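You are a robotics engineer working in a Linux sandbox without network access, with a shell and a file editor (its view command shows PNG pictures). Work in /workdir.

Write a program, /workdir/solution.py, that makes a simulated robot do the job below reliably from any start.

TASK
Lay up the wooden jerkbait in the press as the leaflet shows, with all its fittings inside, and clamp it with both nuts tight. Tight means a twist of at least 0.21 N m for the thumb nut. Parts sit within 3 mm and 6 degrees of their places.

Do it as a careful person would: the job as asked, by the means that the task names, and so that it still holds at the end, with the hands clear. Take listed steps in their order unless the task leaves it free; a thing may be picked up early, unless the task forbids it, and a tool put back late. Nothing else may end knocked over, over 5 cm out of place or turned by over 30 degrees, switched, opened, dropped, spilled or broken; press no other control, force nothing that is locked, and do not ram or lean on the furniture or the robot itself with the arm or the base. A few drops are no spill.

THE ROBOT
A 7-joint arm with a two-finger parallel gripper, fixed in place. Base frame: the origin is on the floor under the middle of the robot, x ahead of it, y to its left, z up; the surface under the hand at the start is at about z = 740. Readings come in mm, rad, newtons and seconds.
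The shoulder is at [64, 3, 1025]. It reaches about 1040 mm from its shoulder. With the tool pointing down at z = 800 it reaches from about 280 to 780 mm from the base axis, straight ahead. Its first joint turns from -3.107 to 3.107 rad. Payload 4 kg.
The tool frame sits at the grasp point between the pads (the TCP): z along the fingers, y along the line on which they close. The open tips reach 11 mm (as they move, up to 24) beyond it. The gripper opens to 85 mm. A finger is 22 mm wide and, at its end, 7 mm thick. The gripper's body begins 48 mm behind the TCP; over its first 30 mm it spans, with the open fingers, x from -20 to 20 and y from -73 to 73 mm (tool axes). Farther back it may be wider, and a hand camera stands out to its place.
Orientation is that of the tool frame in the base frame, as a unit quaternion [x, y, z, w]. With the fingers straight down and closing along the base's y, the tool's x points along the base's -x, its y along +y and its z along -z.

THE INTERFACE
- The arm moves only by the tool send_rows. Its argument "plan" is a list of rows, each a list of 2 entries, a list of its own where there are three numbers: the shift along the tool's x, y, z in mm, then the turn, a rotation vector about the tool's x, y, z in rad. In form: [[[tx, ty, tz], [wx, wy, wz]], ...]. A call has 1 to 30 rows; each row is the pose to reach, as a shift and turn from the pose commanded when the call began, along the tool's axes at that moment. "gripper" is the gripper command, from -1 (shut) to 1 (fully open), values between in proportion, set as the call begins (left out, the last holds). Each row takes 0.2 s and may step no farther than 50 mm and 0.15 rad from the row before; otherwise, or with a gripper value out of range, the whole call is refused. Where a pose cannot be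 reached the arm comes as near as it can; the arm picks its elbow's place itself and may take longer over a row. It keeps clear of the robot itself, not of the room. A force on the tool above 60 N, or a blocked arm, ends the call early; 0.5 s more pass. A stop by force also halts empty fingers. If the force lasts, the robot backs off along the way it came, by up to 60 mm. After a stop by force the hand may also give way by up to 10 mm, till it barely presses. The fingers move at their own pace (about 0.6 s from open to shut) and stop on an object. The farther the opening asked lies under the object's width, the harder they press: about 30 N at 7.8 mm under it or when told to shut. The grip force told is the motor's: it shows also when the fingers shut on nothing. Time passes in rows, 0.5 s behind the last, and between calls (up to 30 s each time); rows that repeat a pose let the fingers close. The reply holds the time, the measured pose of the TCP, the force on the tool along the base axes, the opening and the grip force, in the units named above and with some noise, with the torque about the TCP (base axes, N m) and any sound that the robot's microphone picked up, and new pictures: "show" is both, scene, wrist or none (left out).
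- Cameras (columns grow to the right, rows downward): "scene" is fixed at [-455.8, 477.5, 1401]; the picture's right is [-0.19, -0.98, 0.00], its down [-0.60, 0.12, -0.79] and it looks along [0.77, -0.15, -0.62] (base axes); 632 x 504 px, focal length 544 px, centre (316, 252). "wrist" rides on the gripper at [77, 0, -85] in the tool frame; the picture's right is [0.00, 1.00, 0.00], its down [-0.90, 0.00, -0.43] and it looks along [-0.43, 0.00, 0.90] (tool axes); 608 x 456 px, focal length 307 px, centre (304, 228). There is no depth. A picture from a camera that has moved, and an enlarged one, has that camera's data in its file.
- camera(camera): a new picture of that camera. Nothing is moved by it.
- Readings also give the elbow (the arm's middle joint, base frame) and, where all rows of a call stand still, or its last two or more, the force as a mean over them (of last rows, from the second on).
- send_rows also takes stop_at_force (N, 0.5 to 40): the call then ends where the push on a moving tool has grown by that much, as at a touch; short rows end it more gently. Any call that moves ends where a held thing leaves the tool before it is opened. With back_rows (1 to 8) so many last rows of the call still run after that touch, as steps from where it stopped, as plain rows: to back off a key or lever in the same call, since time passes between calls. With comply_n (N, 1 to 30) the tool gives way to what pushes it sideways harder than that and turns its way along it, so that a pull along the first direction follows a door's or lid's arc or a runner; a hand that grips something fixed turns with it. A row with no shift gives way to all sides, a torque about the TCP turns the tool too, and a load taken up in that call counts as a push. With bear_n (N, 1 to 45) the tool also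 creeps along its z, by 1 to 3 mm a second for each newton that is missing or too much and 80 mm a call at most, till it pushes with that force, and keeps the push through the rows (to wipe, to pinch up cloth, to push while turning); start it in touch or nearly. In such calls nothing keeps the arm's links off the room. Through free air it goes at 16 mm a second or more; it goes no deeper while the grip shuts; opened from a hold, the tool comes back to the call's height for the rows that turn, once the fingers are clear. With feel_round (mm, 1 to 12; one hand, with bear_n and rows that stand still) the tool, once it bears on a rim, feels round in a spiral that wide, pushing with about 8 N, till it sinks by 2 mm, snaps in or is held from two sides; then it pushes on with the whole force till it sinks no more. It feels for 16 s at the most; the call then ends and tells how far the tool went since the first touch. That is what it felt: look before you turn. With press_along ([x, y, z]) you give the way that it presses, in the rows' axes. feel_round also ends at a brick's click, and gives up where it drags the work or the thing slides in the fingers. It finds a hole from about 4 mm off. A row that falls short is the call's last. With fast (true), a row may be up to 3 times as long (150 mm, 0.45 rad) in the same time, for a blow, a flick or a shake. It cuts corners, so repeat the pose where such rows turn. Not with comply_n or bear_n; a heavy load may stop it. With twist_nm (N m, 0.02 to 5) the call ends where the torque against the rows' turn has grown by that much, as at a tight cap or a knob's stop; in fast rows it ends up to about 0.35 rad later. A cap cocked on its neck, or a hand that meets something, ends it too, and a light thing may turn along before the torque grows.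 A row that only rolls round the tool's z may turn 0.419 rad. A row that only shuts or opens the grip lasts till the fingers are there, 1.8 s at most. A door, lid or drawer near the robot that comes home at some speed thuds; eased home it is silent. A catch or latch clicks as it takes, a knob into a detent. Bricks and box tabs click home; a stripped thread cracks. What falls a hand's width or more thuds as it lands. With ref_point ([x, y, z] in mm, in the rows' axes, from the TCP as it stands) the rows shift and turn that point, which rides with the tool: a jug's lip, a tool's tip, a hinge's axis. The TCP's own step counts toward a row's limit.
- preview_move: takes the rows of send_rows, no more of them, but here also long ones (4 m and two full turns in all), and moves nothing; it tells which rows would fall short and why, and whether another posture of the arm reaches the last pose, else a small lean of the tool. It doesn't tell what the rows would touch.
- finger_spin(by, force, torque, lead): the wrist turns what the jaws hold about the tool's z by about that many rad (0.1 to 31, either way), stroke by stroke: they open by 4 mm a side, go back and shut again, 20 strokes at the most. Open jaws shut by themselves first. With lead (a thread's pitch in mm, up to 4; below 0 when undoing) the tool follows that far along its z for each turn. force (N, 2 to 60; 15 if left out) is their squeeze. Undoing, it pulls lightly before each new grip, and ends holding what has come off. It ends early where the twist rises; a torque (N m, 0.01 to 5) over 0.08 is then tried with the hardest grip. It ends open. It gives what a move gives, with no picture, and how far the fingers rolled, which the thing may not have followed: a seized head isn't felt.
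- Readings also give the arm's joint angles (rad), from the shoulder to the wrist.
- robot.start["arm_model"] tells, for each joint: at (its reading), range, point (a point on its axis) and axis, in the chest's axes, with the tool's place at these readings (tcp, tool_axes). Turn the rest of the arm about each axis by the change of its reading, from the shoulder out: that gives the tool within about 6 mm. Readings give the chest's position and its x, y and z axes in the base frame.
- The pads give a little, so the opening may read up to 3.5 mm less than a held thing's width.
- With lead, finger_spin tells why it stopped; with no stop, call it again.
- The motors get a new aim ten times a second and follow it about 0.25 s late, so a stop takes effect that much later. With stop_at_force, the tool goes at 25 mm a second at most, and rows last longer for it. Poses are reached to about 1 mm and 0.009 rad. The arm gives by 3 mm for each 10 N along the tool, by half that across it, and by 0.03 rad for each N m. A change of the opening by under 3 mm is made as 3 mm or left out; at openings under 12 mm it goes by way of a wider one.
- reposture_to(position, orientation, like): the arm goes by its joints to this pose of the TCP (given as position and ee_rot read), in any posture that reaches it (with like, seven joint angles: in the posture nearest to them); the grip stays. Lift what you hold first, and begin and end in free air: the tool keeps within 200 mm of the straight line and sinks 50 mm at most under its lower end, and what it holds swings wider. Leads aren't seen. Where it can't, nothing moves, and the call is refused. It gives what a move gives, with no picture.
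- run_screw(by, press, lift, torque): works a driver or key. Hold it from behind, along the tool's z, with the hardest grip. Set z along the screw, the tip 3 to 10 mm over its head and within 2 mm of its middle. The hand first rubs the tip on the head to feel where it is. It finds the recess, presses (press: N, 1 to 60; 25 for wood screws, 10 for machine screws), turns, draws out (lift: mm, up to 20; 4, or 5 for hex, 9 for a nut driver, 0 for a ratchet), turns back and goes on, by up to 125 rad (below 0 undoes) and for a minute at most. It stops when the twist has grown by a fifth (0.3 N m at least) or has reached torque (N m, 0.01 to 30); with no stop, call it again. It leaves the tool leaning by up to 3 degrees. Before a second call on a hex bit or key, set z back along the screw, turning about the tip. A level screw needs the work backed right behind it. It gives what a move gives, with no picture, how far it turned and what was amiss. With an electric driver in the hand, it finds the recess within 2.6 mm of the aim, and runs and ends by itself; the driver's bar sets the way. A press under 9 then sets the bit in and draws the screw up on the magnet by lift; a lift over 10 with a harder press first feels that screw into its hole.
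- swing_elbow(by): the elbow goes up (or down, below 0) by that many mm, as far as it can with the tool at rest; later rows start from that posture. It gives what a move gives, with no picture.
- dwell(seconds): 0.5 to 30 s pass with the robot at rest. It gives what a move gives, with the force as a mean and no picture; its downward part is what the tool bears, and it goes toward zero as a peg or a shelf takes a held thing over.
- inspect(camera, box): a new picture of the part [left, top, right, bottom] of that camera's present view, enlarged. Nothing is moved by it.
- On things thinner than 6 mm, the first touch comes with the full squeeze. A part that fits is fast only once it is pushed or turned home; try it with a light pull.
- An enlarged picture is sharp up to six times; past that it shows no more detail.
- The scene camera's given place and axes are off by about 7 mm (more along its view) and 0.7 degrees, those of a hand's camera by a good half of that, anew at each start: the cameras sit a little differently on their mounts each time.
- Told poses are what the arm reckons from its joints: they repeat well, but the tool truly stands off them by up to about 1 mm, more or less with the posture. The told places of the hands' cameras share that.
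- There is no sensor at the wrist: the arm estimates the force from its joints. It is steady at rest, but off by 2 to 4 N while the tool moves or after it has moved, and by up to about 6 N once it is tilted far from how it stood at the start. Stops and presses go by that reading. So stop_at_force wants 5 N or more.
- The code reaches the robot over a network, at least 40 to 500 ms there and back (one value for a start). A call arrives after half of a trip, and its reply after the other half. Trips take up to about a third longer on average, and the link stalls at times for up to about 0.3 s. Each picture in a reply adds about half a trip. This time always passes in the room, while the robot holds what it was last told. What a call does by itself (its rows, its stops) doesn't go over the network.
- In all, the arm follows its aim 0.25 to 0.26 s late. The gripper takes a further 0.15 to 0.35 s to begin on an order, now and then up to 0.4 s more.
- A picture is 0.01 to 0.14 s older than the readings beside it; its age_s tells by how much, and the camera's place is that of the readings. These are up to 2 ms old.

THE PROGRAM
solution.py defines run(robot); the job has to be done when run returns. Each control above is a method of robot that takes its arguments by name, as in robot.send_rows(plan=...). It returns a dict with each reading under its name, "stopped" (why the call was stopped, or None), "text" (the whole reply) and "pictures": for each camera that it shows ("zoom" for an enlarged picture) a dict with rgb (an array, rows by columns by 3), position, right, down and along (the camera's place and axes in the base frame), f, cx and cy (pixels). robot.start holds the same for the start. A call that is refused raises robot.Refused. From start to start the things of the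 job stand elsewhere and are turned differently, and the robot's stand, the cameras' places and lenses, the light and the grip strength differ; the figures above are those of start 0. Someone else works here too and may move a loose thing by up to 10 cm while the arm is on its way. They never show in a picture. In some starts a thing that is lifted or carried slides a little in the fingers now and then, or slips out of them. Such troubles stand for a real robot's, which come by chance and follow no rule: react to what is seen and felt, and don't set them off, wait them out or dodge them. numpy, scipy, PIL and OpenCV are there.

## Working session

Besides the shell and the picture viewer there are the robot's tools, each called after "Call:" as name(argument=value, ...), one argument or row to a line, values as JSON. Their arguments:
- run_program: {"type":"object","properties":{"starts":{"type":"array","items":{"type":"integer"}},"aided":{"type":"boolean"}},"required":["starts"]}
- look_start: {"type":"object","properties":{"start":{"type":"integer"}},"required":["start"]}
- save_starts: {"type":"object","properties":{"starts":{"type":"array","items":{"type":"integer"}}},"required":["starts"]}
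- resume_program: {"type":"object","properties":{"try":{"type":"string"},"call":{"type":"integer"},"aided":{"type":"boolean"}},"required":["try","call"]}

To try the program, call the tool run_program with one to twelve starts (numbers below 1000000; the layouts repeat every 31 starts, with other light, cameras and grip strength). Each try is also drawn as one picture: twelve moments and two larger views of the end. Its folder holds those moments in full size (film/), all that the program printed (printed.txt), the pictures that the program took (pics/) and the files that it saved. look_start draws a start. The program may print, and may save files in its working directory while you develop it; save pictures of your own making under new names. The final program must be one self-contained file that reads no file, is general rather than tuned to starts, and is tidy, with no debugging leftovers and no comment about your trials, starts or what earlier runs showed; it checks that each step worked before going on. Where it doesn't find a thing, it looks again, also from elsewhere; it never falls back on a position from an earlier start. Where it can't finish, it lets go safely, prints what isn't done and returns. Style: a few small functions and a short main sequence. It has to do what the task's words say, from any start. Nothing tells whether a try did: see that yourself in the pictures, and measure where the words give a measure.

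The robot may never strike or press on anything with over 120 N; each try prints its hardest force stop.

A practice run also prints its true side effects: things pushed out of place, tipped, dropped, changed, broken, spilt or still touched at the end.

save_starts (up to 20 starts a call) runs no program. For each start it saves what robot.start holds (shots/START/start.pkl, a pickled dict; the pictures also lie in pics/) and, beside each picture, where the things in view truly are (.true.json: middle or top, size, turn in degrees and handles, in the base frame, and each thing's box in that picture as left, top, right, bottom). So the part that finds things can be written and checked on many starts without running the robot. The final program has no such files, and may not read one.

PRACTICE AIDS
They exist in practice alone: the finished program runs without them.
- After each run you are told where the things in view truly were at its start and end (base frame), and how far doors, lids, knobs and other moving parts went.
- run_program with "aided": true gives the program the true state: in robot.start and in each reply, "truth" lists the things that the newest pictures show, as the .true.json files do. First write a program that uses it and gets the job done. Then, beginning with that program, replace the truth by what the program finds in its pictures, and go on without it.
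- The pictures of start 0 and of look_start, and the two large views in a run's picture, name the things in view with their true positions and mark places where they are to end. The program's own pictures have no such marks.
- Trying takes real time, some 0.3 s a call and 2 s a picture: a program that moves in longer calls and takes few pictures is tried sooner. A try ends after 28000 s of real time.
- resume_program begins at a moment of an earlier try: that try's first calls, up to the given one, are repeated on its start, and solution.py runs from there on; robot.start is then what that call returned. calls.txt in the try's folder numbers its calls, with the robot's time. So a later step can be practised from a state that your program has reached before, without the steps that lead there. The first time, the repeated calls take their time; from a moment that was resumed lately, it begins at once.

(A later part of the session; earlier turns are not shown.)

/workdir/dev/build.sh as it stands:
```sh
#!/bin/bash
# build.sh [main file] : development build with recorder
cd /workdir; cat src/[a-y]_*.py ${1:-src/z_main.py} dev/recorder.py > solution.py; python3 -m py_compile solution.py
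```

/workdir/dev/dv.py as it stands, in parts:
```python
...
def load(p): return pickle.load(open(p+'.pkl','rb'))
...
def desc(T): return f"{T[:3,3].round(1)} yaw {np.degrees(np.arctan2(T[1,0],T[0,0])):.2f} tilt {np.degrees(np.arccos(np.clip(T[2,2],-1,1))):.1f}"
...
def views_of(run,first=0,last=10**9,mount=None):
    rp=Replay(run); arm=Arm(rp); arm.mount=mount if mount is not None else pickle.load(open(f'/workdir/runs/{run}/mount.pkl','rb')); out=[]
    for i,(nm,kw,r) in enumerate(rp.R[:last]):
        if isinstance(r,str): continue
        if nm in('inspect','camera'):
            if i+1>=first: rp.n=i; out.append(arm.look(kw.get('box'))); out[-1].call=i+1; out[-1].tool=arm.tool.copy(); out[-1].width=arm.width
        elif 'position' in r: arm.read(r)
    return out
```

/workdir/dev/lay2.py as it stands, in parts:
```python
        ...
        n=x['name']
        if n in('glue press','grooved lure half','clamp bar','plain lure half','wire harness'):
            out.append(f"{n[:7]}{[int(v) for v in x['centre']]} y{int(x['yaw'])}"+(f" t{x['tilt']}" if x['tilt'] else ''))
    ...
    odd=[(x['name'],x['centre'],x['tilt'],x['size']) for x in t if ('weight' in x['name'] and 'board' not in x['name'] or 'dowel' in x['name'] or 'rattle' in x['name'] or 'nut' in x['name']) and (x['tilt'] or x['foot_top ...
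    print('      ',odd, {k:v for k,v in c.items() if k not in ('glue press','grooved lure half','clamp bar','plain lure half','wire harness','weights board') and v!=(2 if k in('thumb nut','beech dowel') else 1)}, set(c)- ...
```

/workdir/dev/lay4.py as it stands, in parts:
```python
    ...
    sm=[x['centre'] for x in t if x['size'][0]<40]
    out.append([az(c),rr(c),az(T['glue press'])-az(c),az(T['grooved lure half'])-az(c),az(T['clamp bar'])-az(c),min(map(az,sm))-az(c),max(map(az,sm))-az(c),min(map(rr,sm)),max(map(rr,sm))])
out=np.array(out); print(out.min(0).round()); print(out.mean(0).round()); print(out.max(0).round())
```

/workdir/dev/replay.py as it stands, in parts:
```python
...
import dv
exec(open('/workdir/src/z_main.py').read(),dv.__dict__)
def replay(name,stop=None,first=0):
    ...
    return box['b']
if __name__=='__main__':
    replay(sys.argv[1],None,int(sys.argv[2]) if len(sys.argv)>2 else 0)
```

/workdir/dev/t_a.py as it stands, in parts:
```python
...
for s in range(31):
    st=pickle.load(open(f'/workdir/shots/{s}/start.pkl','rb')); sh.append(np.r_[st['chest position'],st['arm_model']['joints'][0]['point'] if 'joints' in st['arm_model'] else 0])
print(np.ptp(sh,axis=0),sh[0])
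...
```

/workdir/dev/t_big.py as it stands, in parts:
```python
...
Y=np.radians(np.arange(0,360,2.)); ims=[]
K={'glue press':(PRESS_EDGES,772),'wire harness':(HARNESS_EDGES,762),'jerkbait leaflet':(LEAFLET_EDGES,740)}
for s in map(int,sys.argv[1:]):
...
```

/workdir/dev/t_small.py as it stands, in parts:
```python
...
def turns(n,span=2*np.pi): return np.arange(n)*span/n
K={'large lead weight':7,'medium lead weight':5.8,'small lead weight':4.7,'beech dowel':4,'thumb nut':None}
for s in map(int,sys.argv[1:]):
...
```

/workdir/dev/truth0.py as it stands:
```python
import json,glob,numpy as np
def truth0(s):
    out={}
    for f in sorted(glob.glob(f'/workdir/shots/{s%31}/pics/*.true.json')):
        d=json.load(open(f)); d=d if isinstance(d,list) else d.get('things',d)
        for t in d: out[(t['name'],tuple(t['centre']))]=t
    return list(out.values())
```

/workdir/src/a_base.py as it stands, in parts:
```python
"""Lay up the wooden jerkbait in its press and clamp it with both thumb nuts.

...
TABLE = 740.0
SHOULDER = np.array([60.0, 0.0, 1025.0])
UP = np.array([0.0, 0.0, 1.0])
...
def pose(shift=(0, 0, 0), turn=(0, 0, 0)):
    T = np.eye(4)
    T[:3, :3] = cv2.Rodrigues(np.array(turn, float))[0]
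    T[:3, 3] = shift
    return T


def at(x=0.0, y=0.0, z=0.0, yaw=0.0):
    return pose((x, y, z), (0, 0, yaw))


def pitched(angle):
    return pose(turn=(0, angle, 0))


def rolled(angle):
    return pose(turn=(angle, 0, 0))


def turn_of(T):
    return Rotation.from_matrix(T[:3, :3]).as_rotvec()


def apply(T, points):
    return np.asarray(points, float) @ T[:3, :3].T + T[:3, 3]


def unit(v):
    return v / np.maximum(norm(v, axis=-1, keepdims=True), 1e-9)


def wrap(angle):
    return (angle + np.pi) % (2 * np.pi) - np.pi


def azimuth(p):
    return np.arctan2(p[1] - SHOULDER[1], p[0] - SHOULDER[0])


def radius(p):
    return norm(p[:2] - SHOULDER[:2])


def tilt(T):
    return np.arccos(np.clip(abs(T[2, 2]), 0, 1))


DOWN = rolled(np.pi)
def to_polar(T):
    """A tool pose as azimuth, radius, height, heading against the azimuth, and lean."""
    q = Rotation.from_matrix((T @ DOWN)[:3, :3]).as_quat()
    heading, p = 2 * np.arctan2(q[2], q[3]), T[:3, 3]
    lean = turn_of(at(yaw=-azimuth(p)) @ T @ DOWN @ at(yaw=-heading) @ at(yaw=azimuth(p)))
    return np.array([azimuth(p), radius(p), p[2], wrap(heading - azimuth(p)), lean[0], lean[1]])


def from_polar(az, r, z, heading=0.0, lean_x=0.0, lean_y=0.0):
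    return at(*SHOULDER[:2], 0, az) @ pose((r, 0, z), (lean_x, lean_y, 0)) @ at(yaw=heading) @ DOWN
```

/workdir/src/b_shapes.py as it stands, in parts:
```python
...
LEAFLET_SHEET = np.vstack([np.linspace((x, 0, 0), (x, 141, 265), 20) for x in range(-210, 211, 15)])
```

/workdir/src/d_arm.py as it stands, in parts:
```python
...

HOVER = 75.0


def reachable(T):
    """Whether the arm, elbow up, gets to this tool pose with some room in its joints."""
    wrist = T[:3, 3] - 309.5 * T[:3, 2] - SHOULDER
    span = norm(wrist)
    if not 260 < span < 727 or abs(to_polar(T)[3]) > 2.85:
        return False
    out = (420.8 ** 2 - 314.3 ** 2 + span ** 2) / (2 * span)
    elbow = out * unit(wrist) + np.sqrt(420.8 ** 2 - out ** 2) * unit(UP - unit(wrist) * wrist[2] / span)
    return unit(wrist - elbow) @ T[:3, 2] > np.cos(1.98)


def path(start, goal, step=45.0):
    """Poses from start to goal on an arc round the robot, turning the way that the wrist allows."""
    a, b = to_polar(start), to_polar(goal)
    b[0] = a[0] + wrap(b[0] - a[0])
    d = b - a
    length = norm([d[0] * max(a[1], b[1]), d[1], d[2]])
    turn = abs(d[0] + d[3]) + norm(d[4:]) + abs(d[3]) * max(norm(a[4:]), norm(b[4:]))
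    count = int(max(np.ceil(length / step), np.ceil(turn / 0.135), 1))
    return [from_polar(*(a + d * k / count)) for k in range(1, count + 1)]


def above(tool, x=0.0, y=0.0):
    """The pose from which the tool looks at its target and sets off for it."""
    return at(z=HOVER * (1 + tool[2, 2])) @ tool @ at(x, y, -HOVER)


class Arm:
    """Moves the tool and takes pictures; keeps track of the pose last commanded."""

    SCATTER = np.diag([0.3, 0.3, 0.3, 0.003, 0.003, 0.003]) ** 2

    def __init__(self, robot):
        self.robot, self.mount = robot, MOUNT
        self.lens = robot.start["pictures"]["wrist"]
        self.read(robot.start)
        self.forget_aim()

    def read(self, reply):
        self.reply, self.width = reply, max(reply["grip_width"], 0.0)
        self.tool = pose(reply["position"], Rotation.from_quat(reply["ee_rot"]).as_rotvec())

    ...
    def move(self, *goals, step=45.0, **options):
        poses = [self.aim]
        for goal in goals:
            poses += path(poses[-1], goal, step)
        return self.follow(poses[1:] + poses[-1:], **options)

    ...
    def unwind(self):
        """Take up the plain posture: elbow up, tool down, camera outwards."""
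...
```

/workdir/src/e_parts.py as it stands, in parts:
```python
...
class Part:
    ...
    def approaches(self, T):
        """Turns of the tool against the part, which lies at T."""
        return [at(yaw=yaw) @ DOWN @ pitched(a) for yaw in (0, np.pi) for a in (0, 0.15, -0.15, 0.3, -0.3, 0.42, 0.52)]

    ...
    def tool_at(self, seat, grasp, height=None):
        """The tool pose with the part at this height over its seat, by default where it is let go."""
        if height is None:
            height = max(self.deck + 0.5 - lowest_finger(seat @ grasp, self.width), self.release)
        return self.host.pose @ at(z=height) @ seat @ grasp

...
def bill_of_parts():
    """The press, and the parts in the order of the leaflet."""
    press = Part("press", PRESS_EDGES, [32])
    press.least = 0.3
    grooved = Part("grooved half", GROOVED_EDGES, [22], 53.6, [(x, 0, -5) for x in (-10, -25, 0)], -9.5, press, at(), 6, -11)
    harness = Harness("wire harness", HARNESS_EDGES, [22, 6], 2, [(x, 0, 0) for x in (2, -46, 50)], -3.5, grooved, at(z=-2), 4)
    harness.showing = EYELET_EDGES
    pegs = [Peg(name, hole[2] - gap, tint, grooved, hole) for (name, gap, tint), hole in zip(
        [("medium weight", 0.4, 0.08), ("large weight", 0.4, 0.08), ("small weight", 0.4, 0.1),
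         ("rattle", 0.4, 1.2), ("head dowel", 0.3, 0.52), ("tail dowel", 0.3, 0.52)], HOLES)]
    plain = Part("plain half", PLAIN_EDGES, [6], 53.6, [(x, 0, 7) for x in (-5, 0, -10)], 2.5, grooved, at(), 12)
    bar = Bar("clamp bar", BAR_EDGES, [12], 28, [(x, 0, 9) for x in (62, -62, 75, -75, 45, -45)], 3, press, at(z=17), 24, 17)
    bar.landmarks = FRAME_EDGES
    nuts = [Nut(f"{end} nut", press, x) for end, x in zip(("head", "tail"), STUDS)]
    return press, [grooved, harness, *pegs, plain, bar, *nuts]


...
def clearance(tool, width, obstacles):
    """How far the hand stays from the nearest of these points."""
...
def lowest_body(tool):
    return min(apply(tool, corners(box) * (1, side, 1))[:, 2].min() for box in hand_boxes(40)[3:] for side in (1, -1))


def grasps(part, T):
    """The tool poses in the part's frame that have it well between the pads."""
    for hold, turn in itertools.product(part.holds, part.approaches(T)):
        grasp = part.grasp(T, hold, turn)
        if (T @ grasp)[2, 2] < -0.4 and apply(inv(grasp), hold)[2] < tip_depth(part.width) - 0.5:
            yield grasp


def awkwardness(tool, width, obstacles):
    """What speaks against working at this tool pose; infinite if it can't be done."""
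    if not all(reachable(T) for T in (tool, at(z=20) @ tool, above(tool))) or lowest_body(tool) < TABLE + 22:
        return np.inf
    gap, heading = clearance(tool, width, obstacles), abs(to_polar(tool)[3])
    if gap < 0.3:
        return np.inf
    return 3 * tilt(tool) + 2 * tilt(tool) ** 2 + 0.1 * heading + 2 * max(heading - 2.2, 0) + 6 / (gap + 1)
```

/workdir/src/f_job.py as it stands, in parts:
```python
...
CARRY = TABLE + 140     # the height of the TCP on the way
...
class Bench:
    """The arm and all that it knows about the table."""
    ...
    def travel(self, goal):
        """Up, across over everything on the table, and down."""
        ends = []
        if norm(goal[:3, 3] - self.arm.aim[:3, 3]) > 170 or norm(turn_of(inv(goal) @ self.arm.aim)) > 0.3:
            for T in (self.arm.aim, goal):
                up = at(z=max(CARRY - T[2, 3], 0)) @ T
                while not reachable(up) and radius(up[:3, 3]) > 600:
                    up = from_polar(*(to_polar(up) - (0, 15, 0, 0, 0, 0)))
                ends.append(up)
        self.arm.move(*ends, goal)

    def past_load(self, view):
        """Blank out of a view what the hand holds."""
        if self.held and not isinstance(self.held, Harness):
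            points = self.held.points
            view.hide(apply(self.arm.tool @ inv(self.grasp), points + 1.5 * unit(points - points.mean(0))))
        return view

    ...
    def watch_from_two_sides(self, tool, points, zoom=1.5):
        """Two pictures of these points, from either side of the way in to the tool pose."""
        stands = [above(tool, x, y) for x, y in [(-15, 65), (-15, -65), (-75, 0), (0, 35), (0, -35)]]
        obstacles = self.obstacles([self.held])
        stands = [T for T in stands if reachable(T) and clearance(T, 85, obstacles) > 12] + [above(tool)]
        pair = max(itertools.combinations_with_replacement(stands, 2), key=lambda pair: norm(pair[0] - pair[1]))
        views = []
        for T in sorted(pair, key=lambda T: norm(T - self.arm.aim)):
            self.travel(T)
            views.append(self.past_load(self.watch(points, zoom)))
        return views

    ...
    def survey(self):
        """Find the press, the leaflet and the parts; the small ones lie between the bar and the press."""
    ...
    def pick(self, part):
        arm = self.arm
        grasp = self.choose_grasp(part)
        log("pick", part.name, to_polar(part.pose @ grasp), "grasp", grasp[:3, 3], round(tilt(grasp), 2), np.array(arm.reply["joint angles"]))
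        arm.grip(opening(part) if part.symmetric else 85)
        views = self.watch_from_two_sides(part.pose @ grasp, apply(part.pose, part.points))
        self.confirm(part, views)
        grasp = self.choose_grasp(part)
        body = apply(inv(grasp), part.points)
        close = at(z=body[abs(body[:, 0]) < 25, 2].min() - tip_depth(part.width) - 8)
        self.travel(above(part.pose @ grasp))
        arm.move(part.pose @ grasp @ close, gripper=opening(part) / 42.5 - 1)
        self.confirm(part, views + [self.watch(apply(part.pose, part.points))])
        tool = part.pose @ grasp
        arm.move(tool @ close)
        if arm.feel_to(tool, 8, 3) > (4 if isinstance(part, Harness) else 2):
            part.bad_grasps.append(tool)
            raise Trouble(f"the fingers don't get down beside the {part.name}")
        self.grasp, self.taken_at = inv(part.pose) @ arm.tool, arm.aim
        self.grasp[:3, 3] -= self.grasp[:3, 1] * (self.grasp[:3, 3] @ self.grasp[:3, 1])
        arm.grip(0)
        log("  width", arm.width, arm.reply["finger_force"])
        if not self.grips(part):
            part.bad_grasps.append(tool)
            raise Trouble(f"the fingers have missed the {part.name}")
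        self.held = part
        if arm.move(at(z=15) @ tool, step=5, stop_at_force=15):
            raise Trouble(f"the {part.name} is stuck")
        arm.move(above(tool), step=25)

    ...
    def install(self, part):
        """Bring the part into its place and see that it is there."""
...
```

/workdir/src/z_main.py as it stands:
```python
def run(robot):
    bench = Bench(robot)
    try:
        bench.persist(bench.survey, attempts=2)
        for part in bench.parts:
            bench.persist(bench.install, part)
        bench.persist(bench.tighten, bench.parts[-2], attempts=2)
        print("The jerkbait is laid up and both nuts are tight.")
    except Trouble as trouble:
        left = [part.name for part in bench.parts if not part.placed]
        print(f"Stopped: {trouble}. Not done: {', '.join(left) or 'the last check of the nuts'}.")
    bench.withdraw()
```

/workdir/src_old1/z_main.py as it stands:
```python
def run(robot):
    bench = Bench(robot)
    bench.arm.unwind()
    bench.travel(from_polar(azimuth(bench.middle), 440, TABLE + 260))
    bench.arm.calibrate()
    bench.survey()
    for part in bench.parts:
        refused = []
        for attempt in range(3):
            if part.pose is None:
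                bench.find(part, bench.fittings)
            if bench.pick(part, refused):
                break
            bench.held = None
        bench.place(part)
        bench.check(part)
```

```bash
cd /workdir/dev && cat > mock.py <<'E'
"""kinematic mock: truth for vision, checks rows, reach and clearances"""
from dv import *
import dv
from truth0 import truth0
exec(open('/workdir/src/z_main.py').read(),dv.__dict__)
NAMES={'glue press':'press','grooved lure half':'grooved half','wire harness':'wire harness','large lead weight':'large weight','medium lead weight':'medium weight','small lead weight':'small weight','red rattle':'rattle','plain lure half':'plain half','clamp bar':'clamp bar'}
def world(s,rng):
    W={}; tw={'beech dowel':['head dowel','tail dowel'],'thumb nut':['head nut','tail nut']}; seen=[]
    for t in truth0(s):
        if any(o['name']==t['name'] and norm(np.subtract(o['centre'],t['centre']))<4 for o in seen): continue
        seen.append(t); n=NAMES.get(t['name']) or (tw[t['name']].pop(0) if tw.get(t['name']) else None)
        T=at(*t['centre'],np.radians(t['yaw']))
        if 'leaflet' in t['name']:
            f=T@at(0,-70,0); f[2,3]=TABLE
            if radius(f[:3,3])>radius(T[:3,3]): f=T@at(yaw=np.pi)@at(0,-70,0); f[2,3]=TABLE
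            W['leaflet']=f
        if not n: continue
        if t['tilt']>20: T=T@pitched(np.radians(t['tilt']))
        elif t['tilt']>2: T=T@rolled(np.radians(t['tilt']))
        W[n]=T@{'press':at(z=-5),'grooved half':at(z=8.5),'wire harness':at(y=17.3),'plain half':at(z=-8.5),'clamp bar':at(z=-8)}.get(n,at(z=-8.5) if 'nut' in n else at())
    return W
class Mock:
    class Refused(Exception): pass
    def __init__(m,s):
        m.start=pickle.load(open(f'/workdir/shots/{s}/start.pkl','rb')); m.W=world(s,np.random.default_rng(s)); m.T=pose(m.start['position'],Rotation.from_quat(m.start['ee_rot']).as_rotvec())
        m.w=85; m.held=None; m.n=0; m.t=0; m.notes={}; m.turn={}
    def reply(m,stop=None): m.n+=1; return {'position':m.T[:3,3].tolist(),'ee_rot':Rotation.from_matrix(m.T[:3,:3]).as_quat().tolist(),'grip_width':m.w,'finger_force':0,'force':[0,0,0],'stopped':stop,'joint angles':[0]*7}
    def reposture_to(m,position,orientation,like): m.T=pose(position,Rotation.from_quat(orientation).as_rotvec()); return m.reply()
    def note(m,k,v):
        k=(k,m.phase); m.notes[k]=min(m.notes.get(k,1e9),round(float(v),1))
    def send_rows(m,plan,gripper=None,twist_nm=None,**kw):
        assert 1<=len(plan)<=30; b=m.b; m.t+=.2*len(plan)+.7
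        P={p.name:p for p in [b.press]+b.parts}
        if gripper is not None:
            w=(gripper+1)*42.5; m.w=w
            if w>0: m.held=None
            else:
                tip=apply(m.T,(0,0,18)); p=m.part
                if norm(apply(m.W[p.name],p.holds)-tip,axis=1).min()<15: m.held=(p,inv(m.T)@m.W[p.name]); m.w=p.width
        T0=m.T; last=np.eye(4)
        for sh,tu in plan:
            S=pose(sh,tu); d=inv(last)@S
            if norm(d[:3,3])>50 or norm(turn_of(d))>.15: raise m.Refused(f'row too long {norm(d[:3,3])} {norm(turn_of(d))}')
            last=S; prev=m.T; m.T=T0@S
            if twist_nm and m.held:
                m.turn[m.held[0].name]=m.turn.get(m.held[0].name,0)+abs(turn_of(m.T@inv(prev))[2])
                if m.turn[m.held[0].name]>39: m.W[m.held[0].name]=m.W['press']@m.held[0].seat; m.held=(m.held[0],inv(m.T)@m.W[m.held[0].name]); return m.reply('the torque grew by the amount asked')
            if not reachable(m.T): m.note('unreach',-norm(m.T[:3,3]-309.5*m.T[:3,2]-SHOULDER))
            if len(b.leaflet):
                c=clearance(m.T,m.w,b.leaflet)
                if m.held: c=min(c,norm(apply(m.T@m.held[1],m.held[0].points[::9])[:,None]-b.leaflet,axis=2).min())
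                if c<15: m.note('leaflet',c)
            obs=[apply(T,P[n].points) for n,T in m.W.items() if n in P and P[n] is not m.part]
            c=clearance(m.T,m.w,np.vstack(obs))
            if c<0.3: m.note('hand',c)
            if m.held: m.W[m.held[0].name]=m.T@m.held[1]
        return m.reply()
class V:
    def hide(s,*a): pass
def trial(s,verbose=False,edit=None):
    m=Mock(s); m.part=None; m.phase='survey'; L=[]
    if edit: edit(m.W)
    dv.log=lambda *a: L.append(' '.join(map(str,a)))
    b=dv.Bench(m); m.b=b
    dv.Arm.look=lambda s,box=None: V(); dv.Arm.calibrate=lambda s: None
    dv.refine=lambda part,views,guess,edges=None: (.7,m.W[part.name].copy()); dv.likeness=lambda *a,**k: .7
    dv.regauge=lambda part,view,tool,grasp: grasp
    def search(self,parts,*a):
        for p in parts:
            if p.name in m.W: p.pose=m.W[p.name].copy()
    dv.Bench.search=search
    def fl(self,v): 
        if 'leaflet' in m.W: self.leaflet=apply(m.W['leaflet'],LEAFLET_SHEET)
    dv.Bench.find_leaflet=fl
    if 'clamp bar' not in m.W: m.W['clamp bar']=at(620,-30,755,.8)
    b.survey(); out=[]
    for p in b.parts:
        m.part=p; m.phase=p.name
        if p.name not in m.W or (p.host.name not in m.W): m.W[p.name]=m.W['press']@p.seat; p.pose=m.W[p.name].copy(); p.placed=True; out.append('-'); continue
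        try: b.install(p); out.append('+')
        except dv.Trouble as e: out.append(f'[{p.name}: {e}]'); m.held=b.held=None; m.W[p.name]=m.W['press']@p.seat; p.pose=m.W[p.name].copy(); p.placed=True; b.arm.unwind()
    print(s,''.join(out),'calls',m.n,'t',round(m.t),m.notes,flush=True)
    if verbose: print('\n'.join(l for l in L if l.startswith(('pick','place','CHECK'))))
if __name__=='__main__':
    for s in [int(a) for a in sys.argv[1:] if a!='v'] or range(31): trial(s,'v' in sys.argv)
E
time python3 mock.py 2>&1 | cut -c1-330
```

```text
0 +[wire harness: the wire harness does not sit in its place]++++++++++ calls 399 t 835 {('hand', 'wire harness'): 0.3, ('hand', 'plain half'): -5.6, ('hand', 'head nut'): -3.0, ('hand', 'tail nut'): -3.0}
1 +[wire harness: the wire harness does not sit in its place]+++++-++++ calls 379 t 781 {('hand', 'wire harness'): 0.3, ('hand', 'plain half'): -5.6, ('hand', 'head nut'): -3.0, ('hand', 'tail nut'): -3.0}
2 +[wire harness: the wire harness does not sit in its place]++++++++++ calls 399 t 829 {('hand', 'wire harness'): 0.3, ('hand', 'plain half'): -5.6, ('hand', 'head nut'): -3.0, ('hand', 'tail nut'): -3.0}
3 +[wire harness: the wire harness does not sit in its place]++++++++++ calls 399 t 822 {('hand', 'wire harness'): 0.3, ('hand', 'plain half'): -5.6, ('hand', 'head nut'): -3.0, ('hand', 'tail nut'): -3.0}
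4 +[wire harness: the wire harness does not sit in its place]++++++++++ calls 431 t 848 {('hand', 'wire harness'): 0.3, ('unreach', 'head dowel'): -727.7, ('hand', 'plain half'): -5.7, ('unreach', 'clamp bar'): -728.9, ('unreach', 'head nut'): -728.4, ('hand', 'head nut'): -2.1, ('hand', 'tail nut'): -3.0}
5 +[wire harness: the wire harness does not sit in its place]++++[head dowel: the head dowel does not sit in its place][tail dowel: the tail dowel does not sit in its place]++++ calls 407 t 854 {('hand', 'wire harness'): 0.3, ('unreach', 'head dowel'): -850.7, ('hand', 'head dowel'): -0.2, ('hand', 'tail dowel'): 0.0, ('hand', '
6 +[wire harness: the wire harness does not sit in its place]++++++++++ calls 402 t 830 {('hand', 'wire harness'): 0.3, ('hand', 'plain half'): -5.6, ('hand', 'head nut'): -3.0, ('hand', 'tail nut'): -3.0}
7 +[wire harness: the wire harness does not sit in its place]++++++++++ calls 399 t 822 {('hand', 'wire harness'): 0.3, ('hand', 'plain half'): -5.6, ('hand', 'head nut'): -3.0, ('hand', 'tail nut'): -3.0}
8 +[wire harness: the wire harness does not sit in its place]++++++++++ calls 399 t 814 {('hand', 'wire harness'): 0.3, ('hand', 'plain half'): -5.6, ('hand', 'head nut'): -3.0, ('hand', 'tail nut'): -3.0}
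9 +[wire harness: the wire harness does not sit in its place]++++++++++ calls 399 t 827 {('hand', 'wire harness'): 0.3, ('hand', 'plain half'): -6.0, ('hand', 'head nut'): -3.0, ('unreach', 'tail nut'): -738.1, ('hand', 'tail nut'): -3.0}
10 +[wire harness: the wire harness does not sit in its place]++-+++++++ calls 379 t 790 {('hand', 'wire harness'): 0.3, ('hand', 'plain half'): -5.6, ('hand', 'head nut'): -3.0, ('hand', 'tail nut'): -3.0}
11 +[wire harness: the wire harness does not sit in its place]++++++++++ calls 401 t 835 {('hand', 'wire harness'): 0.3, ('hand', 'plain half'): -5.6, ('hand', 'head nut'): -3.0, ('hand', 'tail nut'): -3.0}
12 +[wire harness: the wire harness does not sit in its place]++++++++++ calls 399 t 819 {('hand', 'wire harness'): 0.3, ('hand', 'plain half'): -5.6, ('hand', 'head nut'): -3.0, ('hand', 'tail nut'): -3.0}
13 +[wire harness: the wire harness does not sit in its place]++++++++++ calls 400 t 818 {('hand', 'wire harness'): 0.3, ('hand', 'plain half'): -5.6, ('hand', 'head nut'): -3.0, ('hand', 'tail nut'): -3.0}
14 +[wire harness: the wire harness does not sit in its place]++++++++++ calls 400 t 821 {('hand', 'wire harness'): 0.3, ('hand', 'plain half'): -5.6, ('hand', 'head nut'): -3.0, ('hand', 'tail nut'): -3.0}
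15 +[wire harness: the wire harness does not sit in its place]++++++++++ calls 399 t 811 {('hand', 'wire harness'): 0.3, ('hand', 'plain half'): -5.6, ('hand', 'head nut'): -3.0, ('hand', 'tail nut'): -3.0}
16 +[wire harness: the wire harness does not sit in its place]++++++++++ calls 401 t 833 {('hand', 'wire harness'): 0.3, ('hand', 'plain half'): -6.0, ('hand', 'head nut'): -3.0, ('hand', 'tail nut'): -3.0}
17 +[wire harness: the wire harness does not sit in its place]++++++++++ calls 399 t 814 {('hand', 'wire harness'): 0.3, ('hand', 'plain half'): -5.6, ('hand', 'head nut'): -3.0, ('hand', 'tail nut'): -3.0}
18 +[wire harness: the wire harness does not sit in its place]+++++++[clamp bar: I can't get at the clamp bar]++ calls 381 t 785 {('hand', 'wire harness'): 0.3, ('hand', 'plain half'): -5.6, ('hand', 'head nut'): -3.0, ('hand', 'tail nut'): -3.0}
19 +[wire harness: the wire harness does not sit in its place]+++++[tail dowel: the tail dowel does not sit in its place]++++ calls 401 t 840 {('hand', 'wire harness'): 0.3, ('hand', 'tail dowel'): -0.8, ('hand', 'plain half'): -5.6, ('hand', 'head nut'): -3.0, ('hand', 'tail nut'): -3.0}
20 +[wire harness: the wire harness does not sit in its place]++++++[plain half: I can't get at the plain half]+++ calls 382 t 801 {('hand', 'wire harness'): 0.3, ('hand', 'head nut'): -3.0, ('hand', 'tail nut'): -3.0}
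21 +[wire harness: the wire harness does not sit in its place]++++++++++ calls 401 t 828 {('hand', 'wire harness'): 0.2, ('hand', 'plain half'): -6.0, ('unreach', 'head nut'): -737.5, ('hand', 'head nut'): -2.8, ('hand', 'tail nut'): -3.0}
22 +[wire harness: the wire harness does not sit in its place]++++++++++ calls 399 t 816 {('hand', 'wire harness'): 0.3, ('hand', 'plain half'): -5.6, ('hand', 'head nut'): -3.0, ('hand', 'tail nut'): -3.0}
23 +[wire harness: the wire harness does not sit in its place]++++++++++ calls 399 t 818 {('hand', 'wire harness'): 0.3, ('hand', 'plain half'): -6.0, ('hand', 'head nut'): -3.0, ('hand', 'tail nut'): -3.0}
24 +[wire harness: the wire harness does not sit in its place]++++++++++ calls 405 t 835 {('hand', 'wire harness'): 0.3, ('hand', 'plain half'): -5.6, ('hand', 'head nut'): -3.0, ('hand', 'tail nut'): -3.0}
25 +[wire harness: the wire harness does not sit in its place]++++++++++ calls 399 t 813 {('hand', 'wire harness'): 0.3, ('hand', 'plain half'): -5.6, ('hand', 'head nut'): -3.0, ('hand', 'tail nut'): -3.0}
26 +[wire harness: the wire harness does not sit in its place]++++++++++ calls 399 t 822 {('hand', 'wire harness'): 0.3, ('hand', 'plain half'): -5.6, ('hand', 'head nut'): -3.0, ('hand', 'tail nut'): -3.0}
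27 +[wire harness: the wire harness does not sit in its place]++++++++++ calls 401 t 836 {('hand', 'wire harness'): 0.3, ('hand', 'large weight'): -0.5, ('hand', 'plain half'): -6.0, ('hand', 'head nut'): -3.0, ('hand', 'tail nut'): -3.0}
28 +[wire harness: the wire harness does not sit in its place]+[large weight: the large weight does not sit in its place]++++++++ calls 405 t 849 {('hand', 'wire harness'): 0.3, ('hand', 'large weight'): -0.9, ('hand', 'plain half'): -6.0, ('hand', 'head nut'): -3.0, ('hand', 'tail nut'): -3.0}
29 +[wire harness: the wire harness does not sit in its place]+++++-++++ calls 379 t 795 {('hand', 'wire harness'): 0.3, ('hand', 'plain half'): -5.6, ('hand', 'head nut'): -3.0, ('hand', 'tail nut'): -3.0}
30 +[wire harness: the wire harness does not sit in its place]+++++-++++ calls 379 t 793 {('hand', 'wire harness'): 0.3, ('hand', 'plain half'): -5.6, ('hand', 'head nut'): -3.0, ('hand', 'tail nut'): -3.0}
real	6m44.507s
user	6m18.732s
sys	0m25.674s
```

```bash
cd /workdir && cat > dev/ed.py <<'E'
def sub(path, old, new):
    path='/workdir/src/'+path; s=open(path).read(); assert s.count(old)==1,(path,old,s.count(old)); open(path,'w').write(s.replace(old,new))
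def between(path, a, b, new):
    path='/workdir/src/'+path; s=open(path).read(); i=s.index(a); j=s.index(b,i); open(path,'w').write(s[:i]+new+s[j:])
E
cd dev && python3 - <<'E'
from ed import *
between('d_arm.py','HOVER = 75.0','def above(','''HOVER = 75.0
SPAN = (270.0, 727.0)   # from the shoulder to the wrist


def wrist_of(T):
    return T[:3, 3] - 309.5 * T[:3, 2] - SHOULDER


def reachable(T):
    """Whether the arm, elbow up, gets to this tool pose with some room in its joints."""
    wrist = wrist_of(T)
    span = norm(wrist)
    if not SPAN[0] < span < SPAN[1] or abs(to_polar(T)[3]) > 2.85:
        return False
    out = (420.8 ** 2 - 314.3 ** 2 + span ** 2) / (2 * span)
    elbow = out * unit(wrist) + np.sqrt(420.8 ** 2 - out ** 2) * unit(UP - unit(wrist) * wrist[2] / span)
    return unit(wrist - elbow) @ T[:3, 2] > np.cos(1.98)


def within_reach(T):
    """The pose shifted level until the arm spans it."""
    wrist = wrist_of(T)
    level = np.sqrt(np.clip(norm(wrist), *SPAN) ** 2 - wrist[2] ** 2)
    return at(*(level * unit(wrist[:2]) - wrist[:2])) @ T


def path(start, goal, step=45.0):
    """Poses from start to goal on an arc round the robot, turning the way that the wrist allows."""
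    a, b = to_polar(start), to_polar(goal)
    b[0] = a[0] + wrap(b[0] - a[0])
    count = 1
    while True:
        poses = np.array([within_reach(from_polar(*p)) for p in np.linspace(a, b, count + 1)])
        longest = max(max(norm(T[:3, 3]) / step, norm(turn_of(T)) / 0.135) for T in inv(poses[:-1]) @ poses[1:])
        if longest <= 1 and abs(b[3] - a[3]) < count:
            return list(poses[1:])
        count = max(int(count * longest), count + 1)


''')
between('f_job.py','        ends = []\n','    def past_load','''        start = self.arm.aim
        far = norm(goal[:3, 3] - start[:3, 3]) > 170 or norm(turn_of(inv(goal) @ start)) > 0.3
        self.arm.move(*[at(z=CARRY - T[2, 3]) @ T for T in (start, goal) if far and T[2, 3] < CARRY], goal)

''')
sub('f_job.py','''        stands = [above(tool, x, y) for x, y in [(-15, 65), (-15, -65), (-75, 0), (0, 35), (0, -35)]]''','''        stands = [within_reach(above(tool, x, y)) for x, y in [(-15, 65), (-15, -65), (-75, 0), (0, 35), (0, -35)]]''')
sub('f_job.py','''if reachable(T) and clearance(T, 85, obstacles) > 12]''','''if clearance(T, 85, obstacles) > 12]''')
between('e_parts.py','    if not all(reachable(T) for T in (tool, at(z=20)','\n\n\n','''    if not (reachable(tool) and reachable(at(z=25) @ tool)) or lowest_body(tool) < TABLE + 22:
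        return np.inf
    gap, heading = clearance(tool, width, obstacles), abs(to_polar(tool)[3])
    if gap < 0.3:
        return np.inf
    return (3 * tilt(tool) + 2 * tilt(tool) ** 2 + 0.1 * heading + 2 * max(heading - 2.2, 0) + 6 / (gap + 1)
            + 0.025 * max(norm(wrist_of(tool)) - 700, 0))''')
E
cat > t_a.py <<'E'
from mock import *
for s in range(31):
    W=world(s,None); o=[]
    for n in ('grooved half','plain half','clamp bar','wire harness'):
        if n in W: T=W[n]; o.append(f"{n[:5]} r{radius(T[:3,3]):.0f} {abs(np.degrees(wrap(2*(np.arctan2(T[1,0],T[0,0])-azimuth(T[:3,3])))/2)):.0f}")
    print(s,' | '.join(o))
E
python3 t_a.py | paste - - ; sed -i 's/if m.held: m.W\[m.held\[0\].name\]=m.T@m.held\[1\]$/&/; s/            if w>0: m.held=None/            if w>0 and m.held and not isinstance(m.held[0],dv.Nut) and norm((m.W["press"]@m.held[0].seat-m.W[m.held[0].name])[:3,3])<9 and m.held[0].entry<12: m.W[m.held[0].name]=m.W["press"]@m.held[0].seat\n&/; s/if c<0.3: m.note/if c<0 and m.phase[-3:] not in ("nut","alf"): m.note/' mock.py; python3 mock.py 4 5 9 18 19 20 21 27 28 | cut -c1-300
```

```text
0 groov r509 42 | plain r566 48 | clamp r529 43 | wire  r636 53	1 groov r594 42 | plain r649 48 | clamp r640 50 | wire  r718 53
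2 groov r528 41 | plain r584 47 | clamp r585 45 | wire  r651 52	3 groov r669 39 | plain r694 48 | clamp r593 32 | wire  r763 52
4 groov r710 51 | plain r773 55 | clamp r653 25 | wire  r849 59	5 groov r472 47 | plain r534 53 | clamp r653 41 | wire  r608 58
6 groov r601 43 | plain r657 48 | clamp r584 32 | wire  r727 53	7 groov r637 53 | plain r703 57 | clamp r712 24 | wire  r779 60
8 groov r582 57 | plain r650 61 | clamp r714 40 | wire  r729 64	9 groov r651 68 | plain r727 70 | clamp r674 23 | wire  r812 72
10 groov r537 35 | plain r586 41 | clamp r580 42 | wire  r649 47	11 groov r616 55 | plain r645 62 | clamp r494 49 | wire  r725 65
12 groov r497 55 | plain r565 60 | clamp r658 37 | wire  r644 64	13 groov r444 85 | plain r524 86 | clamp r635 44 | wire  r613 86
14 groov r505 60 | plain r575 64 | clamp r657 55 | wire  r656 67	15 groov r607 39 | plain r680 54 | clamp r684 21 | wire  r755 58
16 groov r673 46 | plain r756 55 | clamp r655 35 | wire  r806 69	17 groov r528 66 | plain r603 69 | clamp r690 32 | wire  r687 71
18 groov r494 79 | plain r573 80 | clamp r706 69 | wire  r661 81	19 groov r479 46 | plain r539 51 | clamp r620 38 | wire  r611 57
20 groov r723 58 | plain r791 61 | clamp r663 31 | wire  r872 64	21 groov r721 35 | plain r769 40 | clamp r668 31 | wire  r829 44
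22 groov r598 44 | plain r656 49 | clamp r595 32 | wire  r726 54	23 groov r650 55 | plain r717 58 | clamp r611 28 | wire  r795 62
24 groov r645 31 | plain r690 37 | clamp r633 28 | wire  r748 43	25 groov r549 53 | plain r614 58 | clamp r625 35 | wire  r692 62
26 groov r631 44 | plain r638 46 | clamp r619 36 | wire  r705 51	27 groov r552 52 | plain r617 56 | clamp r665 45 | wire  r694 60
28 groov r584 57 | plain r606 55 | clamp r704 37 | wire  r681 59	29 groov r532 56 | plain r600 61 | clamp r670 42 | wire  r679 64
30 groov r616 24 | plain r653 30 | clamp r549 31 | wire  r703 37	
4 ++++++++++++ calls 430 t 832 {('unreach', 'grooved half'): -727.0, ('unreach', 'wire harness'): -727.0, ('unreach', 'clamp bar'): -727.0, ('unreach', 'head nut'): -727.0}
5 ++++++[head dowel: the fingers have missed the head dowel]+++++ calls 389 t 793 {('hand', 'head dowel'): -2.9, ('unreach', 'head dowel'): -727.0, ('unreach', 'tail dowel'): -727.0, ('unreach', 'clamp bar'): -727.0}
9 ++++++++++++ calls 398 t 807 {('unreach', 'plain half'): -727.0, ('unreach', 'clamp bar'): -727.0, ('unreach', 'tail nut'): -727.0}
18 ++++++++++++ calls 398 t 808 {('unreach', 'clamp bar'): -727.0}
19 ++++++++++++ calls 399 t 819 {('unreach', 'head dowel'): -727.0, ('hand', 'tail dowel'): -0.8}
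20 ++++++++[plain half: I can't get at the plain half]+++ calls 381 t 782 {('unreach', 'wire harness'): -727.0, ('unreach', 'medium weight'): -727.0}
21 ++++++++++++ calls 398 t 807 {('unreach', 'grooved half'): -727.0, ('unreach', 'tail nut'): -727.0}
27 ++++++++++++ calls 398 t 816 {('unreach', 'large weight'): -270.0, ('hand', 'large weight'): -0.5}
28 ++++++++++++ calls 401 t 822 {('unreach', 'wire harness'): -727.0, ('unreach', 'large weight'): -349.4, ('hand', 'large weight'): -0.9}
```

```bash
cd /workdir/dev && python3 - <<'E'
from ed import *
sub('e_parts.py','''        return [at(yaw=yaw) @ DOWN @ pitched(a) for yaw in (0, np.pi) for a in (0, 0.15, -0.15, 0.3, -0.3, 0.42, 0.52)]''','''        return [at(yaw=yaw) @ DOWN @ pitched(a) for yaw in (0, np.pi) for a in np.arange(-0.3, 0.8, 0.15)]''')
sub('e_parts.py','''[(x, 0, 7) for x in (-5, 0, -10)]''','''[(x, 0, 7) for x in (-5, 3, -22)]''')
s=open('mock.py').read()
s=s.replace("(.7,m.W[part.name].copy())","(.7,(m.W[part.name]@(DOWN if isinstance(part,dv.Peg) and m.W[part.name][:3,2]@guess[:3,2]<0 else at())).copy())").replace("tip,axis=1).min()<15","tip,axis=1).min()<18").replace("if not reachable(m.T): m.note","if not reachable(m.T) and 270.5<norm(wrist_of(m.T))<726.5: m.note")
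open('mock.py','w').write(s)
E
python3 mock.py 5 20 28 v | cut -c1-200 | grep -v "CHECK\|weight\|rattle"; ./build.sh
```

```text
5 ++++++++++++ calls 398 t 808 {('hand', 'head dowel'): -0.2, ('unreach', 'tail dowel'): -724.9}
pick grooved half [  1.3  478.95 776.06   0.81  -0.    -0.  ] grasp [-10.    -0.    10.56] 0.0 [0 0 0 0 0 0 0]
place grooved half [  0.67 535.4  788.56   0.31  -0.     0.  ]
pick wire harness [  1.09 607.07 782.35   1.02  -0.    -0.  ] grasp [ 2.   -0.   20.35] 0.0 [0 0 0 0 0 0 0]
place wire harness [  0.66 523.98 794.35   0.32   0.    -0.  ]
pick head dowel [  0.37 630.09 773.92   2.63  -0.28  -0.5 ] grasp [-20.92   0.    15.43] 1.0 [0 0 0 0 0 0 0]
place head dowel [  0.63 580.4  797.43   1.65   1.     0.08]
pick tail dowel [  0.32 567.43 774.35  -0.56   0.25   0.4 ] grasp [-21.35   0.    12.86] 1.1 [0 0 0 0 0 0 0]
place tail dowel [  0.57 494.42 794.86   1.71   1.09   0.16]
pick plain half [  1.19 536.71 771.06   0.92  -0.    -0.  ] grasp [-5.   -0.   22.56] 0.0 [0 0 0 0 0 0 0]
place plain half [  0.66 530.64 806.56   0.31  -0.    -0.  ]
pick clamp bar [  0.11 701.07 781.46   0.65  -0.    -0.  ] grasp [62.    0.   26.46] 0.0 [0 0 0 0 0 0 0]
place clamp bar [  0.69 585.13 839.46   0.28   0.    -0.  ]
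pick head nut [  0.31 607.19 776.26  -0.07  -0.     0.  ] grasp [-0.    0.   27.76] 0.0 [0 0 0 0 0 0 0]
place head nut [  0.73 655.54 840.76  -0.01   0.    -0.  ]
pick tail nut [  0.12 634.69 776.26   0.07  -0.    -0.  ] grasp [-0.    0.   27.76] 0.0 [0 0 0 0 0 0 0]
place tail nut [  0.56 399.78 840.76  -0.1   -0.     0.  ]
20 ++++++++[plain half: I can't get at the plain half]+++ calls 381 t 781 {}
pick grooved half [  1.52 721.64 776.79   1.01   0.13  -0.08] grasp [ 2.46 -0.   11.29] 0.15 [0 0 0 0 0 0 0]
place grooved half [  1.03 618.85 789.29  -1.89  -0.14   0.05]
pick wire harness [  1.37 841.9  779.85   1.16  -0.2   -0.46] grasp [50.   -9.75 17.85] 0.5 [0 0 0 0 0 0 0]
place wire harness [  1.11 635.34 794.35  -1.96   0.     0.  ]
pick head dowel [  0.5  691.95 783.02   0.09  -0.    -0.  ] grasp [ 0.    0.   24.02] 0.0 [0 0 0 0 0 0 0]
place head dowel [  0.95 592.34 806.02   0.02   0.    -0.  ]
pick tail dowel [  0.57 678.53 783.02   0.43  -0.    -0.  ] grasp [-0.    0.   24.02] 0.0 [0 0 0 0 0 0 0]
place tail dowel [  1.1  621.39 806.02  -0.12  -0.    -0.  ]
pick clamp bar [  0.38 702.4  781.46   0.51  -0.    -0.  ] grasp [45.    0.   26.46] 0.0 [0 0 0 0 0 0 0]
place clamp bar [  1.1  633.46 839.46   1.19  -0.    -0.  ]
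pick head nut [  0.66 649.9  776.26  -0.15  -0.     0.  ] grasp [-0.   -0.   27.76] 0.0 [0 0 0 0 0 0 0]
place head nut [  0.81 590.41 840.76  -0.1   -0.     0.  ]
pick tail nut [  0.51 640.28 776.26   0.01  -0.    -0.  ] grasp [-0.    0.   27.76] 0.0 [0 0 0 0 0 0 0]
place tail nut [  1.22 672.25 840.76   0.02   0.    -0.  ]
pick grooved half [  1.57 578.71 776.06   1.02  -0.    -0.  ] grasp [-10.     0.    10.56] 0.0 [0 0 0 0 0 0 0]
place grooved half [  0.77 534.54 788.56   1.29  -0.    -0.  ]
pick wire harness [  1.3  679.8  782.35   1.04  -0.    -0.  ] grasp [ 2.   -0.   20.35] 0.0 [0 0 0 0 0 0 0]
place wire harness [  0.79 538.   794.35  -1.87   0.     0.  ]
pick head dowel [  0.24 580.88 783.02  -0.12  -0.     0.  ] grasp [ 0.    0.   24.02] 0.0 [0 0 0 0 0 0 0]
place head dowel [  0.7  512.68 806.02   0.05  -0.     0.  ]
pick tail dowel [  0.44 600.8  783.02   0.38  -0.    -0.  ] grasp [ 0.    0.   24.02] 0.0 [0 0 0 0 0 0 0]
place tail dowel [  0.86 540.28 806.02  -0.11   0.    -0.  ]
pick plain half [  1.39 608.72 771.06   0.95  -0.    -0.  ] grasp [-5.   -0.   22.56] 0.0 [0 0 0 0 0 0 0]
place plain half [  0.78 535.95 806.56  -1.86  -0.     0.  ]
pick clamp bar [  0.09 653.63 780.39   0.7   -0.07  -0.06] grasp [62.   -0.   26.46] 0.0 [0 0 0 0 0 0 0]
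place clamp bar [  0.67 522.49 839.46   1.39  -0.     0.  ]
pick head nut [  0.42 566.77 776.26  -0.98  -0.     0.  ] grasp [ 0.   -0.   27.76] 0.0 [0 0 0 0 0 0 0]
place head nut [  0.53 514.04 840.76  -0.05  -0.     0.  ]
pick tail nut [  0.35 622.91 776.26   0.05  -0.    -0.  ] grasp [ 0.   -0.   27.76] 0.0 [0 0 0 0 0 0 0]
place tail nut [  1.01 591.45 840.76   0.    -0.     0.  ]
```

```bash
cd /workdir/dev && cat > t_a.py <<'E'
from mock import *
W=world(20,None); press,parts=dv.bill_of_parts(); press.pose=W['press']; parts[0].pose=W['press']; p=parts[8]; p.pose=W['plain half']
L=apply(W['leaflet'],LEAFLET_SHEET) if 'leaflet' in W else np.empty((0,3))
print(desc(p.pose),desc(press.pose))
for g in list(dv.grasps(p,p.pose))[:16]:
    T=p.pose@g; S=p.tool_at(p.seat,g); print(g[:3,3],round(tilt(g),2),round(norm(wrist_of(T))),round(to_polar(T)[3],2),reachable(T),round(dv.awkwardness(T,66,L),1),'|',round(norm(wrist_of(S))),round(to_polar(S)[3],2),reachable(S),round(dv.awkwardness(S,60,L),1))
E
python3 t_a.py
```

```text
[143.  787.  748.5] yaw -35.00 tilt 0.0 [378. 530. 772.] yaw 131.00 tilt 0.0
[ 0.15  0.   23.66] 0.3 752 -2.08 False inf | 656 1.26 True 1.3
[-2.54  0.   23.29] 0.15 773 -2.08 False inf | 638 1.26 True 0.7
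[-5.    0.   22.56] 0.0 796 -2.08 False inf | 622 1.26 True 0.2
[-7.46  0.   23.29] 0.15 820 -2.08 False inf | 608 1.27 True 0.7
[-10.15   0.    23.66] 0.3 846 -2.09 False inf | 598 1.27 True 1.3
[-13.05   0.    23.67] 0.45 873 -2.09 False inf | 591 1.28 True 1.9
[-10.15  -0.    23.66] 0.3 846 1.05 False inf | 598 -1.87 True 1.3
[-7.46 -0.   23.29] 0.15 820 1.06 False inf | 608 -1.87 True 0.7
[-5.   -0.   22.56] 0.0 796 1.06 False inf | 622 -1.88 True 0.2
[-2.54 -0.   23.29] 0.15 773 1.06 False inf | 638 -1.88 True 0.7
[ 0.15 -0.   23.66] 0.3 752 1.07 False inf | 656 -1.89 True 1.3
[ 3.05 -0.   23.67] 0.45 735 1.07 False inf | 675 -1.89 True 2.0
[ 8.15  0.   23.66] 0.3 749 -2.07 False inf | 659 1.24 True 1.3
[ 5.46  0.   23.29] 0.15 769 -2.07 False inf | 640 1.25 True 0.7
[ 3.    0.   22.56] 0.0 792 -2.07 False inf | 624 1.25 True 0.2
[ 0.54  0.   23.29] 0.15 816 -2.08 False inf | 610 1.26 True 0.7
```

```bash
cd /workdir/dev && python3 - <<'E'
from ed import *
sub('e_parts.py','[(x, 0, 7) for x in (-5, 3, -22)]','[(x, 0, 9) for x in (-5, 3, -22)]')
sub('e_parts.py','[(x, 0, -5) for x in (-10, -25, 0)]','[(x, 0, -3) for x in (-10, -25, 0)]')
sub('e_parts.py','[(x, 0, 9) for x in (62,','[(x, 0, 11) for x in (62,')
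E
python3 mock.py 20 4 16 v | cut -c1-200 | grep "half\|calls"; ./build.sh
```

```text
20 ++++++++++++ calls 401 t 823 {}
pick grooved half [  1.52 721.8  776.79   1.01   0.13  -0.08] grasp [ 2.16 -0.   11.29] 0.15 [0 0 0 0 0 0 0]
place grooved half [  1.03 618.75 789.29  -1.89  -0.14   0.05]
CHECK grooved half 0.0 [0. 0. 0.]
pick plain half [  1.46 789.05 771.82   1.07   0.53  -0.29] grasp [ 4.8  -0.   23.32] 0.6 [0 0 0 0 0 0 0]
place plain half [  1.04 619.58 807.32  -1.89  -0.57   0.19]
CHECK plain half 0.5 [-0.  -0.  -0.5]
4 ++++++++++++ calls 430 t 832 {}
pick grooved half [  1.53 709.63 776.06   0.9   -0.    -0.  ] grasp [-0.   -0.   10.56] 0.0 [0 0 0 0 0 0 0]
place grooved half [  1.13 656.26 788.56   0.04   0.    -0.  ]
CHECK grooved half 0.0 [ 0. -0.  0.]
pick plain half [  1.46 769.19 772.16   0.97   0.25  -0.17] grasp [ 7.54 -0.   23.66] 0.3 [0 0 0 0 0 0 0]
place plain half [  1.13 648.73 807.66   0.04   0.01  -0.3 ]
CHECK plain half 0.5 [ 0.   0.  -0.5]
16 ++++++++++++ calls 398 t 813 {}
pick grooved half [  1.62 679.51 776.06   0.79  -0.    -0.  ] grasp [-10.    -0.    10.56] 0.0 [0 0 0 0 0 0 0]
place grooved half [  0.99 526.46 788.56   2.11   0.    -0.  ]
CHECK grooved half 0.0 [ 0. -0.  0.]
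pick plain half [  1.52 751.43 772.16   0.98   0.25  -0.17] grasp [ 7.54 -0.   23.66] 0.3 [0 0 0 0 0 0 0]
place plain half [  0.97 535.71 807.66   2.14   0.25   0.16]
CHECK plain half 0.5 [-0.   0.  -0.5]
```

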